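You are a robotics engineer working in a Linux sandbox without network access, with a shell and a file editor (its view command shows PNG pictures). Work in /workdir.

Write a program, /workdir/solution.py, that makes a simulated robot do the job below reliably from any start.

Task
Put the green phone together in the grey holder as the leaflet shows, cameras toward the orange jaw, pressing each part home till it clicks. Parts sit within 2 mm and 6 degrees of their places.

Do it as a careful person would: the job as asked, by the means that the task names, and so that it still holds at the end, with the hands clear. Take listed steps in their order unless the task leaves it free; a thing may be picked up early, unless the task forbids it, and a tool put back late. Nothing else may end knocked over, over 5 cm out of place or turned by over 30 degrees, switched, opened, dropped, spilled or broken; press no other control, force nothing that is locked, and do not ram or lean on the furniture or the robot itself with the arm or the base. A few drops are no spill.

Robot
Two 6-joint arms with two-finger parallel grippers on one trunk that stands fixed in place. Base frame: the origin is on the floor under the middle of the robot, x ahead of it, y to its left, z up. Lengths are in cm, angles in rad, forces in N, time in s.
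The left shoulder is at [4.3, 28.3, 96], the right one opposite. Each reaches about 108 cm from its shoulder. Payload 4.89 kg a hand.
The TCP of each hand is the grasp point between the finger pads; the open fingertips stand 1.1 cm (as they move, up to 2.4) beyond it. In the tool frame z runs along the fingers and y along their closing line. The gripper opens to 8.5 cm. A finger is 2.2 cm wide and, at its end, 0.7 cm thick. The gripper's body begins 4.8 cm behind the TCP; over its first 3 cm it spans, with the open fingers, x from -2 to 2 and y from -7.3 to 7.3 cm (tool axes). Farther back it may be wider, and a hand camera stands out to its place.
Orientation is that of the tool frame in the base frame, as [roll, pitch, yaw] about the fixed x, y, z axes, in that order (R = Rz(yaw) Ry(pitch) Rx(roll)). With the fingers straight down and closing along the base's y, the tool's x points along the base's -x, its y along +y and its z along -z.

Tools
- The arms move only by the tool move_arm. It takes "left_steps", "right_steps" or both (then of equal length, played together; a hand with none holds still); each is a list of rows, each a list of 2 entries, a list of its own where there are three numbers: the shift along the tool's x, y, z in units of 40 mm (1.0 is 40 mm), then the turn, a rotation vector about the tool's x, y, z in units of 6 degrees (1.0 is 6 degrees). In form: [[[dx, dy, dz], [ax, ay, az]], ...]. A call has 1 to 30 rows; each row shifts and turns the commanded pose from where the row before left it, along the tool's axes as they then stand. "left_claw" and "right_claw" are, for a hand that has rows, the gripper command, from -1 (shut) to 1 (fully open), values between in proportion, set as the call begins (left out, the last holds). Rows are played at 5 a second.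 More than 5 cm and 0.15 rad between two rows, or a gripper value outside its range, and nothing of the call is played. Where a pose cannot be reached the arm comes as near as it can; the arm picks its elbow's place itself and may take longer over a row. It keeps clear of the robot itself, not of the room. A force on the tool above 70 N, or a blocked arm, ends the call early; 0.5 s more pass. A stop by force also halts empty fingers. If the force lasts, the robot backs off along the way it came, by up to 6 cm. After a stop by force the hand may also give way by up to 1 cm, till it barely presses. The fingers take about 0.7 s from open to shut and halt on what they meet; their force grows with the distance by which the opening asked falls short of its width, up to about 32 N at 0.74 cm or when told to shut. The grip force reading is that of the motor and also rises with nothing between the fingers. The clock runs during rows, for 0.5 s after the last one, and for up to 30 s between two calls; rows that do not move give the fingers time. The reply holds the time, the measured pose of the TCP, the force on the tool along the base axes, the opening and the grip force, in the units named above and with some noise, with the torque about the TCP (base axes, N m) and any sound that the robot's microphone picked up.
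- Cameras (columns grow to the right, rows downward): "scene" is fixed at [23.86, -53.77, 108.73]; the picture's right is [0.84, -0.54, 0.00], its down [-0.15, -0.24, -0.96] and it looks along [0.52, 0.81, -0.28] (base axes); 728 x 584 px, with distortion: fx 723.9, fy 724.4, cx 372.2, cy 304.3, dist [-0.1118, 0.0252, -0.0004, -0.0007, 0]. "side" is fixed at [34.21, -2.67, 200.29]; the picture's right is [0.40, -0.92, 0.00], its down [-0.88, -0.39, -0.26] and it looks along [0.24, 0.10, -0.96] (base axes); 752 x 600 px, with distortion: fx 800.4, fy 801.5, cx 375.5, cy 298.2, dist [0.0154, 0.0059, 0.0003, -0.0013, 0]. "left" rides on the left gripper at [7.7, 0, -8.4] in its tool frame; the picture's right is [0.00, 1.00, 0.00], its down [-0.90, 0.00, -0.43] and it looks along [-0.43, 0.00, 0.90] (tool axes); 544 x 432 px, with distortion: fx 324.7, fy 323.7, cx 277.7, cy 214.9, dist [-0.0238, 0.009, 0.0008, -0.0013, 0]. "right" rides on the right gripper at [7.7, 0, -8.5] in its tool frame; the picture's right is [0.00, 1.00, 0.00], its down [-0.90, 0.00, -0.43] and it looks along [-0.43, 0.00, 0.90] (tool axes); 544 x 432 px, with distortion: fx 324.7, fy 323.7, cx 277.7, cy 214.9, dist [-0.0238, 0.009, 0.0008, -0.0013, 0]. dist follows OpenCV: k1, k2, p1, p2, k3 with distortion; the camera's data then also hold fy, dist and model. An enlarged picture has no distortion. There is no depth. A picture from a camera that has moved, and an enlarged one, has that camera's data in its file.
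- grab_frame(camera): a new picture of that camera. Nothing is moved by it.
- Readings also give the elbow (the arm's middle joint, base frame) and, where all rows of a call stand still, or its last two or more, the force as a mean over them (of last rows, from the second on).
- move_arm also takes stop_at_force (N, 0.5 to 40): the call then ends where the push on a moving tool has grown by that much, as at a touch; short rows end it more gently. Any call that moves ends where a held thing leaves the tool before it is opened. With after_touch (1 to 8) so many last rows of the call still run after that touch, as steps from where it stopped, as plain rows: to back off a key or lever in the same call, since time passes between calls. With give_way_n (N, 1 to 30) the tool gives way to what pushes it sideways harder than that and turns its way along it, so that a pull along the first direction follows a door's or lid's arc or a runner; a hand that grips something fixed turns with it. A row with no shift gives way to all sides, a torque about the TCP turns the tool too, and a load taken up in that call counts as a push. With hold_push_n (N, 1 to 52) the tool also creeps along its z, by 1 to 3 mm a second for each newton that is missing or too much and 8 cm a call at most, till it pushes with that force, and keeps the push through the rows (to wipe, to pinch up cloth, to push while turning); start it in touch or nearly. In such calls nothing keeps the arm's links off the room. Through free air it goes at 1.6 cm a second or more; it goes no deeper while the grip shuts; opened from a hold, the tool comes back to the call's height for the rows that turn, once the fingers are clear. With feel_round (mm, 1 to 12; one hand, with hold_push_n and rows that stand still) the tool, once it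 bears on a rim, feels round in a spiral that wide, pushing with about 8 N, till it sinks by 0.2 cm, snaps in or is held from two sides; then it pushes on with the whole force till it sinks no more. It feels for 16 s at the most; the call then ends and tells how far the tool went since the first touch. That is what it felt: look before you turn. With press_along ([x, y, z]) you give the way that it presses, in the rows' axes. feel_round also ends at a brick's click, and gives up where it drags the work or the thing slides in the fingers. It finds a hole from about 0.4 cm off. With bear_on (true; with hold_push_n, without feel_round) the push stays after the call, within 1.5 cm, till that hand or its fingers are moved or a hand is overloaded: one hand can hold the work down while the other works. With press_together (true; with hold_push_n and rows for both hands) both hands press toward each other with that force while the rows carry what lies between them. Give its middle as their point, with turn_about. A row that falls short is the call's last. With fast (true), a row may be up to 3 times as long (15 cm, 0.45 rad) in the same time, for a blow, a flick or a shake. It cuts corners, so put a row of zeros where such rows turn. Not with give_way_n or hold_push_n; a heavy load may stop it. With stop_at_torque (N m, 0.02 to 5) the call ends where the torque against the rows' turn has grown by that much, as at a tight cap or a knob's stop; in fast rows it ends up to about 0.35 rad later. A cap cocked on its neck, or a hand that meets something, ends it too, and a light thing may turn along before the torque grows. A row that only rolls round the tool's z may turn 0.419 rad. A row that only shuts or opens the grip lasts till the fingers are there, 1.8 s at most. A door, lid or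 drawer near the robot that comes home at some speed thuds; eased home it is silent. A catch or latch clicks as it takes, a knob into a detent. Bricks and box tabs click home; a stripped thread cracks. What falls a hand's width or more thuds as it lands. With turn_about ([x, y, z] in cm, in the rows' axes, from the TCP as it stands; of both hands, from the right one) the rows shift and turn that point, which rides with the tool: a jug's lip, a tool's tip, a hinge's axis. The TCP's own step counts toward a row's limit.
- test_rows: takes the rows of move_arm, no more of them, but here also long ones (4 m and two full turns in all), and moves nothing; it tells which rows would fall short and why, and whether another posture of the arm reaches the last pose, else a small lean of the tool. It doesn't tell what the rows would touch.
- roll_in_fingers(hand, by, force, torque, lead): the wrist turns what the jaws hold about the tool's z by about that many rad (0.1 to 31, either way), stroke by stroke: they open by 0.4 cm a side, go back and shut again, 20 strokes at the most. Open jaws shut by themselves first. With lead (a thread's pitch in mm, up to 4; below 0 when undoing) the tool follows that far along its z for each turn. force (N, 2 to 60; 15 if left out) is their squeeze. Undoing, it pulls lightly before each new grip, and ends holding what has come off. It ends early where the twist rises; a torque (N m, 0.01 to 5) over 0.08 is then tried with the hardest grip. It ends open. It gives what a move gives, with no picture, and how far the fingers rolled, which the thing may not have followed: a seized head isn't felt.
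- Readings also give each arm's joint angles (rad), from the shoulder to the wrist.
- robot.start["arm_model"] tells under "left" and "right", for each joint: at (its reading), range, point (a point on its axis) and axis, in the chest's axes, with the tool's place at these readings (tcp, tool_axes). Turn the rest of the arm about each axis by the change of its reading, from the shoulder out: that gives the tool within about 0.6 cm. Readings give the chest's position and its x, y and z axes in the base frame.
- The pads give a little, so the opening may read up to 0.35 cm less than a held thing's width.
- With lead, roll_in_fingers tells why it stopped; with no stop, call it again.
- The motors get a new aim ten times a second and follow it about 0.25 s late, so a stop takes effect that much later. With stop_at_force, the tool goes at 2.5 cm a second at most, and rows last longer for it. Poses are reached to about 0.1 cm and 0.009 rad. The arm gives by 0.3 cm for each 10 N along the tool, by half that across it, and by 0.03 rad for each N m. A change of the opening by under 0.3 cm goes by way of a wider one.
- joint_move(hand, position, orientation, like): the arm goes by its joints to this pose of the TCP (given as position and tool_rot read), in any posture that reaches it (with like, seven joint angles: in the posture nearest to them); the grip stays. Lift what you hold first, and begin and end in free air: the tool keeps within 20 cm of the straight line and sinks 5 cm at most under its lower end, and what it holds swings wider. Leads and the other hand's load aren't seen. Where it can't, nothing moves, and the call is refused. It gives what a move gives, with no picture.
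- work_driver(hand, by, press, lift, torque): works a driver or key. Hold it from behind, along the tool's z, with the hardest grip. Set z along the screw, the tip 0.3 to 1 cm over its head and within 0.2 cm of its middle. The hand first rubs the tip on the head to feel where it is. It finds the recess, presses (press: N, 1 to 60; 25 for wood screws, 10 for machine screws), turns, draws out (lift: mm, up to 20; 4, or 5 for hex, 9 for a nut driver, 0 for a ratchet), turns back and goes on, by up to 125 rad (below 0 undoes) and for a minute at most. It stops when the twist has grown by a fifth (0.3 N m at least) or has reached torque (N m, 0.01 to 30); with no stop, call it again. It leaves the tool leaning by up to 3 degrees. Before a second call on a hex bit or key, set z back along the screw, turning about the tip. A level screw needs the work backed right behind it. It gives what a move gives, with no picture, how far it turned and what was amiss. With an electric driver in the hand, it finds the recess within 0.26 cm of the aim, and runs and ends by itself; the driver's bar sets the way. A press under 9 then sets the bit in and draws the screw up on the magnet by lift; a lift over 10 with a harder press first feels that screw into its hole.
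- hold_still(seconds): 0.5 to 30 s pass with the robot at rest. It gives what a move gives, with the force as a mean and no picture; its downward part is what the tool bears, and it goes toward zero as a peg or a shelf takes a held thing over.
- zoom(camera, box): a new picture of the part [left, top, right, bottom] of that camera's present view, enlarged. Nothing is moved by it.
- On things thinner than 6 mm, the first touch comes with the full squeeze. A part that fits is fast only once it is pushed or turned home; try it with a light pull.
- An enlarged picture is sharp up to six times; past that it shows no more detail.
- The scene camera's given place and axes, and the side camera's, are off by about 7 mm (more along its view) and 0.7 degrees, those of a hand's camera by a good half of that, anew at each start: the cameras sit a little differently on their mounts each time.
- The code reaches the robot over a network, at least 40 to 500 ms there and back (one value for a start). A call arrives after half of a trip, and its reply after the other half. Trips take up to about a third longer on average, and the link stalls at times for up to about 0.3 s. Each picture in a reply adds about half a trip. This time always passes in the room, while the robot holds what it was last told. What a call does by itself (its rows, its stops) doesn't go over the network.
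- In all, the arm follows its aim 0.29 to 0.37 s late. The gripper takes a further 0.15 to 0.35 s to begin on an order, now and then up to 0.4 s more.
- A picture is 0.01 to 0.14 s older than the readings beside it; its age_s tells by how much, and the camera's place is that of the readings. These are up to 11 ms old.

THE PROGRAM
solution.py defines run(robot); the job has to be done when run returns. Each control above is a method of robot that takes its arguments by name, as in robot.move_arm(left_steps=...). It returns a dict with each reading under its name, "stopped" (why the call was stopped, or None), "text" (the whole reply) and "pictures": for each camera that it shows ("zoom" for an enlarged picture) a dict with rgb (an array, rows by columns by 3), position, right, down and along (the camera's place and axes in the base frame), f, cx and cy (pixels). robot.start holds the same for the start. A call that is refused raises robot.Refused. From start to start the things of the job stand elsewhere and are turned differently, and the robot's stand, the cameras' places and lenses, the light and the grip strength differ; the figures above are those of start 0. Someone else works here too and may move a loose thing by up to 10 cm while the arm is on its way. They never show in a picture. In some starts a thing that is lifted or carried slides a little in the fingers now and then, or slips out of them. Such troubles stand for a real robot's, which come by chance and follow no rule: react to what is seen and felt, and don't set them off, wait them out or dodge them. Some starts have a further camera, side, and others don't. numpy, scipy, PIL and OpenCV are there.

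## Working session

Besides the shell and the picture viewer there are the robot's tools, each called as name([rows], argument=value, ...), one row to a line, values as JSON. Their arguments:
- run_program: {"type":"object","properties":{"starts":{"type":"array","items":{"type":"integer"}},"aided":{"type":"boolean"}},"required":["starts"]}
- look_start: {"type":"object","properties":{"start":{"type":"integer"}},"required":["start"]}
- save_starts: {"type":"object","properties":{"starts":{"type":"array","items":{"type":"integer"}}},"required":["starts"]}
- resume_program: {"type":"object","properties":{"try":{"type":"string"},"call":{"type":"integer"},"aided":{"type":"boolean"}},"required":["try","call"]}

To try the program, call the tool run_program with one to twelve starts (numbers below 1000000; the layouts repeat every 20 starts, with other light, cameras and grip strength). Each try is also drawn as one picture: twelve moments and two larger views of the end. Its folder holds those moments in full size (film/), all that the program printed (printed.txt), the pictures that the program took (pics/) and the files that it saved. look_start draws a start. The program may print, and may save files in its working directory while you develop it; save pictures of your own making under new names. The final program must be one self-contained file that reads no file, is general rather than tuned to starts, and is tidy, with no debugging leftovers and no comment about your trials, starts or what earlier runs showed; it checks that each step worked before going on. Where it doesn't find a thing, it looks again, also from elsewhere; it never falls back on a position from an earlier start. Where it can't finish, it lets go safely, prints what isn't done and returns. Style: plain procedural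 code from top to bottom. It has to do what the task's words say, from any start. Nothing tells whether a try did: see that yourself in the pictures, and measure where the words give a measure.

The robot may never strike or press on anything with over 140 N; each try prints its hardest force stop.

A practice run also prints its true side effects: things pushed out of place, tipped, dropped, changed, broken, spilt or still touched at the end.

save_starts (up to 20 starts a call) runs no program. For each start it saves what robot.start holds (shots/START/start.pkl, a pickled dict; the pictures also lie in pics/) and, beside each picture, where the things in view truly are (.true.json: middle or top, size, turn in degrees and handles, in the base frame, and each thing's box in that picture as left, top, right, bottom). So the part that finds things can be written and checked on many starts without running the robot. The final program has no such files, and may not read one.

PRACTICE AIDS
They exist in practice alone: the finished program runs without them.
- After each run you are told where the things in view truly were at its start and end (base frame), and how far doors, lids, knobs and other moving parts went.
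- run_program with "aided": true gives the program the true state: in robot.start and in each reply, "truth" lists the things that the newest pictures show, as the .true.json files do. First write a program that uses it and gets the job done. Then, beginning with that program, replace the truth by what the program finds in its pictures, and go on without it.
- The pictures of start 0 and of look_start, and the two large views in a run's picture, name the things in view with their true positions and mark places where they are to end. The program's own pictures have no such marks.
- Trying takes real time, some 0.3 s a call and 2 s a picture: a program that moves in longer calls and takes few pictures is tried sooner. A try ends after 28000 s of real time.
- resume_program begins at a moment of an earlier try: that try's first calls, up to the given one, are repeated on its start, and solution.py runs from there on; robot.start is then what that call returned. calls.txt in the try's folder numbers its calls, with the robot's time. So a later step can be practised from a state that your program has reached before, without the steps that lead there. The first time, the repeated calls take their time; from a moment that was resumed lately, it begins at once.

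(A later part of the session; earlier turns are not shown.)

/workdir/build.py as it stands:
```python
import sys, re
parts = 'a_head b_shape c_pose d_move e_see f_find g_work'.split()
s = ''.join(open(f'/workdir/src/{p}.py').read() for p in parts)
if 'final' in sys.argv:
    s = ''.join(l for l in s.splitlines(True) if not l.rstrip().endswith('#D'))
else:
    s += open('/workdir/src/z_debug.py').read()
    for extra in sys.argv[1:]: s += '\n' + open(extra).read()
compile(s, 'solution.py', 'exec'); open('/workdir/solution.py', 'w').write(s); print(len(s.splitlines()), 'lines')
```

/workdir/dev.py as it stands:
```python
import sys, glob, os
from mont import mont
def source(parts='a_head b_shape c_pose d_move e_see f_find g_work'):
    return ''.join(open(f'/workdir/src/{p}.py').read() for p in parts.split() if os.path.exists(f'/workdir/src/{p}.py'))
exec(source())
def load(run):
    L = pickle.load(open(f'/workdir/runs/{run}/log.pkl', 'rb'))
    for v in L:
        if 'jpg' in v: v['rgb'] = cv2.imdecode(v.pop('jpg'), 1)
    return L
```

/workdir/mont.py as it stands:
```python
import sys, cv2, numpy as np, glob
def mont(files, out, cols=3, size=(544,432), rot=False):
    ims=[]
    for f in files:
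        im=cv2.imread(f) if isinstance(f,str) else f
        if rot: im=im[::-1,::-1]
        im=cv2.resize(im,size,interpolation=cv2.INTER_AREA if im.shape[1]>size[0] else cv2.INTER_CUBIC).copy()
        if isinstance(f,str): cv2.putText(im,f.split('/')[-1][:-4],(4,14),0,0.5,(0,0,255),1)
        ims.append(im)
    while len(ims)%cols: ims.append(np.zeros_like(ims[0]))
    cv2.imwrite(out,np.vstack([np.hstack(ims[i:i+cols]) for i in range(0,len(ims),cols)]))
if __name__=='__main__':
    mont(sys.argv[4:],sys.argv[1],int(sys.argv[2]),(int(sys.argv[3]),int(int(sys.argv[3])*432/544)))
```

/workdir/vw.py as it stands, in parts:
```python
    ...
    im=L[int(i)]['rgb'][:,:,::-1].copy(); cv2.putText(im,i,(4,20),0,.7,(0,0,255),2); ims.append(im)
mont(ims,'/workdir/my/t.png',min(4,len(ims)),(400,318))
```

```bash
cd /workdir && python3 - <<'E'
import pickle, glob
for d in sorted(glob.glob('runs/023*')):
    for r in pickle.load(open(d + '/res.pkl', 'rb')): print(d[9:], r)
E
python3 summ.py 023 -a | cut -c1-420
```

```text
start1 {'name': 'frame', 'f': 0.56, 'at': [69.3, 5.4, 77.7], 'lands': [([69.3, 5.2, 75.7], -90.0, 30)], 'view': 17}
start43 {'name': 'frame', 'f': 0.86, 'at': [80.0, 1.5, 77.8], 'lands': [([80.0, 1.5, 76.5], -91.0, 4)], 'view': 17, 'ok': True, 'pics': 13}
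start43 {'name': 'main board', 'f': 0.72, 'at': [82.6, -3.7, 78.0], 'lands': [([82.5, -5.9, 74.5], -93.0, 10)], 'view': 42, 'ok': False, 'pics': 48}
start43 {'name': 'earpiece', 'f': 0.48, 'at': [84.8, -11.0, 77.8], 'lands': [([84.8, -11.0, 75.9], -90.0, 0)], 'view': 90, 'ok': True, 'pics': 12}
start43 {'name': 'main camera', 'f': 0.27, 'at': [88.8, -7.7, 77.7], 'lands': [([88.8, -7.7, 74.5], -93.0, 18)], 'view': 102, 'ok': True, 'pics': 17}
start43 {'name': 'wide camera', 'f': 0.25, 'at': [84.3, -11.4, 77.8], 'lands': [([84.1, -12.9, 75.2], -93.0, 90)], 'view': 119, 'ok': False, 'pics': 126}
start43 {'name': 'usb board', 'f': 0.31, 'at': [84.4, -14.6, 78.0], 'lands': [([84.4, -14.1, 75.8], -94.0, 17)], 'view': 245, 'ok': False, 'pics': 43}
start43 {'name': 'vibration motor', 'f': 0.75, 'at': [79.1, -2.7, 77.8], 'lands': [([79.0, -2.7, 76.6], -91.0, 0)], 'view': 288, 'ok': True, 'pics': 12}
start43 {'name': 'battery', 'f': 0.66, 'at': [82.1, 6.7, 78.0], 'lands': [([82.1, 6.4, 74.7], -90.0, 3)], 'view': 368, 'ok': False, 'pics': 45}
start43 {'name': 'board cover', 'f': 0.74, 'at': [82.4, -5.4, 78.5], 'lands': [([82.5, -5.4, 74.8], -91.0, 11)], 'view': 413, 'ok': False, 'pics': 48}
start43 {'name': 'port cover', 'f': 0.08, 'at': [73.6, -13.1, 78.4], 'lands': [([73.6, -13.0, 75.2], -86.0, 26)], 'view': 461, 'ok': False, 'pics': 45}
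start43 {'name': 'back shell', 'f': 0.67, 'at': [78.3, 6.2, 77.7], 'lands': [([78.1, 6.0, 75.9], -87.0, 15)], 'view': 506, 'ok': True, 'pics': 24}
start45 {'name': 'frame', 'f': 0.52, 'at': [84.5, 0.0, 77.8], 'lands': [([84.6, 0.5, 75.8], -90.0, 23)], 'view': 17}
start47 {'name': 'frame', 'f': 0.46, 'at': [80.2, 6.4, 77.7], 'lands': [([80.3, 6.4, 74.8], -90.0, 2)], 'view': 17}
start50 {'name': 'frame', 'f': 0.38, 'at': [73.3, 17.4, 78.0], 'lands': [([73.3, 17.2, 74.6], -91.0, 6)], 'view': 17}
start52 {'name': 'frame', 'f': 0.39, 'at': [75.3, 17.2, 77.7], 'lands': [([75.3, 17.2, 74.9], -90.0, 13)], 'view': 17}
023_start1 the frame did not go home calls 119 pictures 58 real 333  
 
  holder    s38 CALl87 CALr84  
  frame     s89 M97 l:c96 LOST0(118,-666,246) M22 M60 l:c89 DOWN(-2,-60,98) M86 l:c93 DOWN(-2,-53,85) M86 l:c89 DOWN(6,-49,88) M86 l:c91 DOWN(4,-60,84) M86 l:c92 DOWN(-8,-53,82) M86 l:c89 DOWN(3,-51,89) M86 l:c93 DOWN(-4,-44,91) M86 l:c87 DOWN(-4,-45,85) M86 l:c90 DOWN(3,-51,90) M86 l:c91 DOWN(3,-41,88) M86 l:c89 DOWN(-7,-51,83) M86 l:c93 DOWN(9,-53,87) M86 l:c88 DOWN(-9,-56,88)
023_start43 the main board did not go home pop at main camera the wide camera was not found the usb board did not go home the loudspeaker was not found the batter 
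 
  holder    s53 CALl87 CALr89  
  frame     s81 M97 l:c95 LOST0(-119,-937,255) M90 [6,153,20 3,0,-1] l:c89 DOWN(5,-4,22) h35 SLID87(-3,-43,1 p-0) t(5,4,13) h88 t(-1,3,14) M87 [-2,1,14 -0,0,0] P3 P6! M89 [0,1,-1 -0,0,0] CALl82 CALr88  
  main boar s62 M90 r:c88 LOST0(287,756,277) M8 M12 s54 M93 r:c94 DOWN(2,20,132) M93 r:c96 DOWN(-5,24,131) M95 r:c94 DOWN(-3,24,131) M93 r:c97 DOWN(-1,38,176) M95 r:c91 DOWN(3,18,135) M95 r:c94 DOWN(-6,26,132) M95 r:c93 DOWN(-5,18,115) M94 r:c94 DOWN(0,27,135) M94 r:c96 DOWN(8,37,174) M93 r:c94 DOWN(2,19,133) M94 r:c95 DOWN(8,25,134) M95 r:c96 DOWN(5,20,132) M93 r:c94 DOWN(-1,30,137)  
  earpiece  s76 M100 r:c100 LOST0(-3,1033,267) M95 r:c95 h81 t(2,-1,32) M96 [3,1,13 -0,-0,-0] P3! M78 [1,0,2 -0,-0,0]  
  main came s46 M98 r:c100 LOST0(-154,334,256) M9 M99 r:c100 DOWN(1,-14,39) h29 SLID77(21,-23,-18 p-2) t(16,-1,-9) h75 t(13,-3,-7) h77 t(-1,5,0) M97 [-23,2,15 -0,3,-0] l:c98 DOWN(7,-5,41) M99 [0,0,-2 0,-0,-2]  
  frame     P3 P6 P10 P14  
  earpiece  P3!  
  main came P3 P6 P10 P14  
  wide came s68 M100 r:c100 LOST0(-52,454,266) M10 M12 s34 M13 M14 s28 M0 M0 s26 M0 M0 s22 s21 s21 s43 M31 s34 M14 M15 s27 M37 M30 s30 M10 M17 s27 M14 M13 s24 s27 M0 M0 s26 M20 M22 s23 s18 s15 s6 s44 M26 s1 s0 s18 s14 s11 s45 M33 s28 M40 M33 s22 s27 M2 M13 s23 s21 s42 M33 s39 M14 M16 s29 M2 M6 s32 M4 M6 s21 s20 s21 s21 s20 s42 M30 s25 M37 M30 s25 M13 M12 s29 M13 M15 s24 s22 s26 M22 M20 s23 s23 s16 s11 s11 s43 M24 s-2
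  usb board s46 M89 r:c86 LOST0(-528,679,271) M73 r:c74 DOWN(4,12,40) M79 r:c71 DOWN(5,11,24) M67 r:c62 DOWN(2,-21,128) M75 r:c88 DOWN(9,-15,37) M75 r:c78 DOWN(2,-35,76) M76 r:c84 DOWN(10,-31,75) M75 r:c82 DOWN(3,-40,82) M73 r:c91 DOWN(11,-36,80) M77 r:c85 DOWN(3,-38,101) M75 r:c83 DOWN(4,-38,88) M75 r:c90 DOWN(8,-29,85) M76 r:c84 DOWN(2,-31,78) M80 r:c87 DOWN(1,-53,115)  
  vibration s71 M99 r:c100 LOST0(-1133,1196,255) M88 r:c100 h90 t(0,-4,30) M99 [1,-2,15 0,1,0] P3! M100 [0,0,4 0,-0,0]  
  loudspeak s38 M2 M19 s24 s24 s19 s19 s17 s39 M19 s38 M14 M15 s24 s37 M16 M11 s21 s19 s21 s15 s12 s14 s13 s10 s22 s20 s15 s18 s17 s15 s23 s21 s21 s22 s21 s19 s44 M15 M14 s28 M9 M9 s24 s19 s16 s16 s44 M11 M11 s23 s23 s42 M12 M12 s25 M18 M13 s24 s26 M12 s19 s14 s13 s9 s5 s26 M12 s23 s18 s18 s14 s13 s25 M0 M6 s25 M10 M9 s24 s26 M92 s20 s19  
  battery   s70 M91 l:c100 LOST0(-632,-1269,280) M20 M97 l:c100 DOWN(4,-11,153) M96 l:c100 DOWN(6,-7,149) M97 l:c100 DOWN(8,-14,152) M98 l:c100 DOWN(5,-9,180) M98 l:c100 DOWN(0,-3,131) M99 l:c100 DOWN(-2,-5,151) M99 l:c100 DOWN(9,-8,149) M97 l:c100 DOWN(12,-8,150) M98 l:c100 DOWN(1,-6,184) M98 l:c100 DOWN(6,-5,131) M98 l:c100 DOWN(0,-1,152) M99 l:c100 DOWN(2,-6,149) M99 l:c100 DOWN(3,-4,151)  
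  board cov s77 M99 r:c100 LOST0(321,1319,324) M12 M43 s78 M95 r:c100 DOWN(8,27,156) M93 r:c99 DOWN(13,24,135) M92 r:c100 DOWN(3,23,143) M92 r:c99 DOWN(8,20,136) M93 r:c100 DOWN(4,21,138) M94 r:c100 DOWN(4,25,155) M94 r:c100 DOWN(2,19,135) M93 r:c100 DOWN(4,19,142) M93 r:c99 DOWN(4,19,136) M93 r:c100 DOWN(7,23,139) M93 r:c100 DOWN(4,32,161) M90 r:c100 DOWN(8,27,133) M94 r:c100 DOWN(7,21,144)  
  port cove s81 M94 r:c100 LOST0(3,135,313) M56 M81 r:c91 DOWN(4,-21,56) M84 r:c100 DOWN(-5,-17,60) M84 r:c100 DOWN(3,-21,53) M85 r:c100 DOWN(-4,-32,55) M97 r:c100 DOWN(-5,-23,52) M84 r:c99 DOWN(-6,-18,47) M91 r:c100 DOWN(2,-20,58) M84 r:c100 DOWN(-3,-23,52) M84 r:c100 DOWN(0,-30,58) M88 r:c100 DOWN(-5,-31,49) M81 r:c97 DOWN(-4,-23,52) M84 r:c100 DOWN(0,-19,59) M86 r:c100 DOWN(-2,-28,47)  
  back shel s42 M92 l:c93 LOST0(289,-1304,328) M48 M70 l:c82 DOWN(4,-14,53) M73 l:c87 DOWN(-4,-19,50) M88 l:c93 DOWN(3,-32,82) M90 l:c88 DOWN(2,-25,68) M90 l:c89 DOWN(-1,-12,14) h72 t(4,0,-5) M92 [4,0,-13 -0,-0,0]
023_start45 the frame did not go home calls 114 pictures 58 real 336  
 
  holder    s45 CALl74 CALr79  
  frame     s79 M97 l:c95 LOST0(44,-543,248) M30 M87 l:c91 DOWN(5,-53,113) M87 l:c96 DOWN(-6,-44,122) M87 l:c88 DOWN(5,-54,121) M87 l:c95 DOWN(4,-41,80) M86 l:c90 DOWN(-4,-63,109) M87 l:c91 DOWN(-1,-41,114) M86 l:c96 DOWN(-3,-50,117) M87 l:c88 DOWN(-3,-31,109) M87 l:c96 DOWN(2,-34,101) M87 l:c88 DOWN(11,-44,122) M88 l:c90 DOWN(3,-61,114) M86 l:c94 DOWN(-5,-41,116) M86 l:c89 DOWN(-1,-47,120)
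023_start47 the frame did not go home calls 111 pictures 56 real 335  
 
  holder    s53 CALl84 CALr88  
  frame     s89 M97 l:c94 LOST0(-25,-533,247) M60 l:c65 DOWN(4,-5,100) M96 l:c96 DOWN(1,-9,106) M96 l:c94 DOWN(-1,-6,98) M95 l:c95 DOWN(7,-15,172) M96 l:c93 DOWN(10,-14,165) M96 l:c94 DOWN(-3,-3,100) M96 l:c95 DOWN(0,-4,100) M96 l:c94 DOWN(4,-2,98) M96 l:c95 DOWN(6,-6,173) M96 l:c94 DOWN(15,-12,160) M96 l:c94 DOWN(-1,-6,100) M96 l:c95 DOWN(-9,-12,103) M96 l:c96 DOWN(0,-6,104)
023_start50 the frame did not go home calls 116 pictures 58 real 332  
 
  holder    s51 CALl77 CALr80  
  frame     s85 M97 l:c97 LOST0(103,-465,272) M44 M94 l:c94 DOWN(8,8,88) M94 l:c96 DOWN(7,20,86) M94 l:c91 DOWN(12,6,97) M91 l:c98 DOWN(3,11,85) M92 l:c90 DOWN(-11,-9,144) M90 l:c96 DOWN(13,0,86) M92 l:c96 DOWN(8,4,89) M91 l:c92 DOWN(11,9,117) M92 l:c97 DOWN(-2,5,88) M93 l:c89 DOWN(-1,-11,163) M91 l:c94 DOWN(-1,9,86) M92 l:c95 DOWN(-1,22,87) M91 l:c92 DOWN(7,13,105)
023_start52 the frame did not go home calls 115 pictures 58 real 336  
 
  holder    s46 CALl79 CALr87  
  frame     s88 M97 l:c97 LOST0(-16,-451,249) M39 M93 l:c95 DOWN(2,29,92) M95 l:c95 DOWN(8,33,96) M94 l:c94 DOWN(4,22,98) M95 l:c94 DOWN(18,-28,175) M94 l:c88 DOWN(23,-4,186) M94 l:c95 DOWN(3,21,102) M94 l:c94 DOWN(10,29,99) M94 l:c92 DOWN(3,33,99) M94 l:c96 DOWN(3,-18,186) M95 l:c91 DOWN(9,32,67) M94 l:c95 DOWN(0,22,102) M94 l:c96 DOWN(-17,35,100) M94 l:c94 DOWN(-1,25,98)
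```

```bash
cd /workdir && grep -n -A26 "# drop" runs/023_start50/moves.txt | cut -c1-230 | head -40
```

```text
40:    # drop l frame q 0.38 [73.28 17.44 77.96] [ 0.1  0.1 -0.5] views [] 
41-    # lost l frame q 0.00 [ 1.03 -4.65  2.72] [-0.1  0.   0.5] views [] 
42- 50 l t 77.7 n 1 at [73.24 17.41 80.29] miss [-0.   -0.05  0.1 ] rot [-1. -0. -2.] F [-0.5, -1.2, 1.0] w 6.1 0.0 q4 1.46 
43- 51 l t 79.6 n 6 at [77.24 20.52 91.03] miss [ 0.07  0.08 -0.2 ] rot [ 0. -2. -2.] F [-0.01, -0.08, 0.1] w 6.77 0.0 q4 1.26 
44- 53 l t 81.2 n 4 at [77.16 14.46 91.18] miss [-0.01  0.02 -0.05] rot [ 0. -2. -2.] F [0.08, -0.43, 0.3] w 6.77 0.0 q4 1.18 
45-    # measure l frame q 0.45 [-0.36 -0.4  -2.77] [-6.7  1.5  0.3] views [17, 18] 
46- 55 l t 84.5 n 4 at [76.27 20.04 88.97] miss [-0.03 -0.01  0.12] rot [ 0. -2. -2.] F [0.04, 0.36, -0.39] w 6.77 0.0 q4 1.32 
47- 57 l t 86.1 n 4 at [76.16 13.98 88.73] miss [-0.14 -0.07 -0.12] rot [ 0. -2. -2.] F [-0.18, -0.77, 0.1] w 6.77 0.1 q4 1.24 
48-    # measure l frame q 0.95 [ 0.79  0.12 -1.2 ] [ 6.4 -0.   0.1] views [19, 20] 
49-    # lies l frame q 0.00 [-1.69  7.26 -1.66] [ 6.4 -0.  -0.9] views [] 
50- 59 l t 89.5 n 5 at [73.17 17.18 78.  ] miss [-0.05  0.18  0.14] rot [-0.  3. -4.] F [-0.05, 0.18, -0.36] w 6.61 0.1 q4 1.43 
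51-    # check l frame q 0.95 [0.03 0.02 0.01] [-0.1 -0.1 -0. ] views [21] 
52- 61 l t 90.9 n 1 at [73.22 16.93 77.02] miss [ 0.   -0.07  0.06] rot [-0.  1. -4.] F [-0.5, -0.1, -0.2] w 6.61 0.1 q4 1.43 
53- 62 l t 92.3 n 8 at [73.3  16.99 76.74] miss [ 0.08 -0.01  0.88] rot [-1.  3. -4.] F [-0.5, -0.2, 0.0] w 6.61 0.2 q4 1.43 stopped in row 4 (
54-    # down l frame q 0.00 [0.08 0.08 0.88] [-0.1  0.1 -0.2] views [] 
55- 63 l t 93.6 n 3 at [73.28 17.01 79.96] miss [-0.02  0.02 -0.11] rot [-1.  1. -4.] F [0.1, 0.2, 0.3] w 6.61 0.1 q4 1.42 
56- 64 l t 95.3 n 5 at [77.05 19.99 87.68] miss [-0.05 -0.18  0.03] rot [ 6. -0. -2.] F [-0.23, 0.32, 0.39] w 6.81 0.1 q4 1.29 
57- 66 l t 97.0 n 4 at [77.09 14.08 87.6 ] miss [-0.01 -0.09 -0.05] rot [ 6. -0. -2.] F [-0.05, -0.31, 0.3] w 6.81 0.1 q4 1.21 
58-    # measure l frame q 0.94 [-0.01 -0.02  0.01] [-0. -0. -0.] views [22, 23] 
59-    # lies l frame q 0.00 [-1.7   7.24 -1.65] [ 6.4 -0.1 -0.9] views [] 
60- 68 l t 100.7 n 5 at [75.73 16.91 77.65] miss [ 0.03 -0.05 -0.22] rot [ 4. -1. -3.] F [0.21, 0.38, -0.34] w 6.61 0.0 q4 1.34 
61-    # check l frame q 0.97 [ 0.05  0.   -0.  ] [-0.  -0.1  0. ] views [24] 
62- 70 l t 102.0 n 1 at [75.65 16.99 77.06] miss [-0.05  0.03  0.09] rot [ 4. -1. -3.] F [-0.8, -0.3, 0.1] w 6.61 0.0 q4 1.34 
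63- 71 l t 103.6 n 8 at [75.77 17.05 76.75] miss [0.07 0.09 0.88] rot [ 4. -1. -3.] F [0.6, 0.0, 0.4] w 6.61 0.0 q4 1.34 stopped in row 5 (
64-    # down l frame q 0.00 [0.07 0.2  0.86] [ 0.2 -0.1 -0.2] views [] 
65- 72 l t 105.1 n 3 at [75.81 17.12 79.96] miss [ 0.04  0.07 -0.1 ] rot [ 4. -1. -3.] F [0.1, 0.0, -1.6] w 6.61 0.1 q4 1.33 
66- 73 l t 106.8 n 5 at [77.11 20.06 87.65] miss [ 0.03 -0.09 -0.01] rot [ 2. -2. -4.] F [-0.44, 0.28, 0.34] w 6.79 0.0 q4 1.30 
```

```bash
cd /workdir && grep -n "stopped" runs/023_start50/moves.txt | grep -v "stopped in row [0-9]* ($" | cut -c1-330 | head; python3 - <<'E'
from dev import *
ims=[]
for run, idx in [('023_start1',[21,23]),('023_start45',[21]),('023_start47',[22,23]),('023_start50',[22,23]),('023_start52',[22]),('023_start43',[51,52,120,250,251,373,374,466])]:
    L=load(run)
    for i in idx:
        im=L[i]['rgb'][:,:,::-1].copy(); cv2.putText(im,run[9:]+':'+str(i),(4,24),0,.8,(0,0,255),2); ims.append(im)
mont(ims,'/workdir/my/t.png',4,(400,318))
E
```

```text
75: 81 l t 115.6 n 3 at [70.81 16.91 77.33] miss [-0.02 -0.04 -2.74] rot [-0.  1.  4.] F [4.3, -2.3, -1.3] w 6.63 0.1 q4 1.51 stops so far: 1, the hardest at 70 N | stopped in row 3 (left hand): the force on the tool passed its limit at 70 N (the readings are from after the stop); the commanded pose is now the measured one
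125:126 l t 173.0 n 3 at [70.78 17.04 77.93] miss [-0.06  0.09 -2.13] rot [-3.  6. 14.] F [0.3, -0.3, -0.4] w 6.63 0.1 q4 1.51 stops so far: 2, the hardest at 70 N | stopped in row 3 (left hand): the force on the tool passed its limit at 70 N (the readings are from after the stop); the commanded pose is now the measured one
175:171 l t 228.4 n 3 at [70.77 17.06 77.58] miss [-0.02  0.06 -2.49] rot [ 3. -4. 15.] F [1.2, -0.2, 1.8] w 6.64 0.0 q4 1.52 stops so far: 3, the hardest at 70 N | stopped in row 3 (left hand): the force on the tool passed its limit at 70 N (the readings are from after the stop); the commanded pose is now the measured one
```

View /workdir/my/t.png

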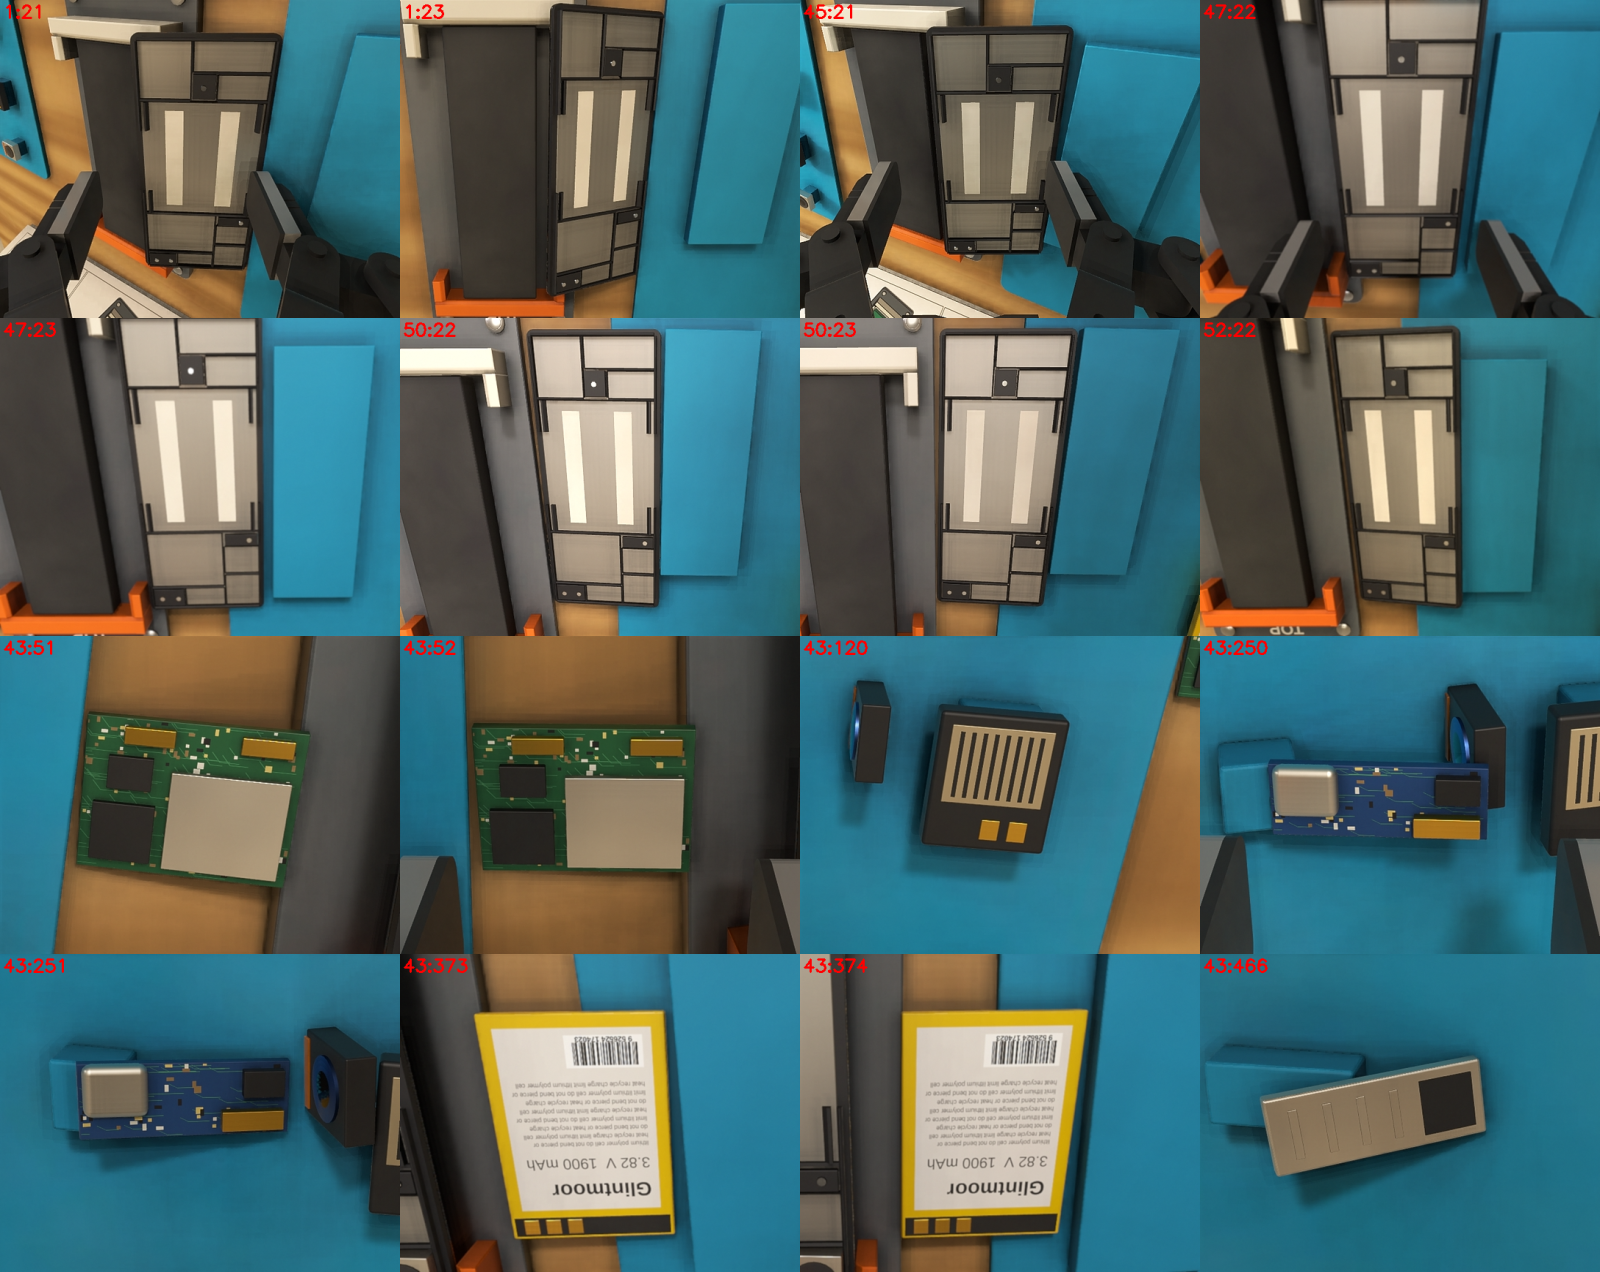

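```bash
cd /workdir && grep -H "held th" runs/01[5-9]*/moves.txt runs/02[12]*/moves.txt | sed -e 's/runs.//' -e 's/.moves.txt//' -e 's/miss.*w / w /' -e 's/q4.*row/row/' | cut -c1-110; python3 build.py
```

```text
018_start44:421 l t 645.8 n 7 at [69.29 -5.   80.28]  w the measured one
018_start44:517 l t 789.3 n 3 at [72.55  2.57 78.14]  w the measured one
019_start42:465 l t 595.4 n 1 at [86.12 26.25 79.69]  w the measured one
019_start42:599 l t 759.8 n 11 at [78.92  8.9  79.66]  w the measured one
019_start42:647 l t 826.5 n 4 at [80.08  5.01 79.98]  w the measured one
019_start45:472 l t 619.5 n 10 at [84.24 -4.83 80.07]  w the measured one
019_start45:500 r t 655.5 n 2 at [84.33 -4.85 79.11]  w the measured one
019_start45:627 l t 816.6 n 12 at [82.34  8.73 80.09]  w the measured one
019_start52:222 l t 327.9 n 7 at [80.75  7.79 80.35]  w the measured one
021_start1:496 r t 647.8 n 1 at [ 62.63 -21.83  77.47]  w the measured one
021_start1:554 r t 722.3 n 1 at [ 57.55 -18.06  77.51]  w the measured one
022_start1:143 r t 166.2 n 4 at [ 62.49 -20.87  78.66]  w the measured one
022_start1:168 r t 195.4 n 1 at [ 57.61 -18.03  77.54]  w the measured one
022_start1:446 r t 493.9 n 3 at [ 73.42 -23.79  78.31]  w the measured one
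022_start52:480 r t 591.4 n 4 at [64.96 -7.78 78.53]  w the measured one
1000 lines
```

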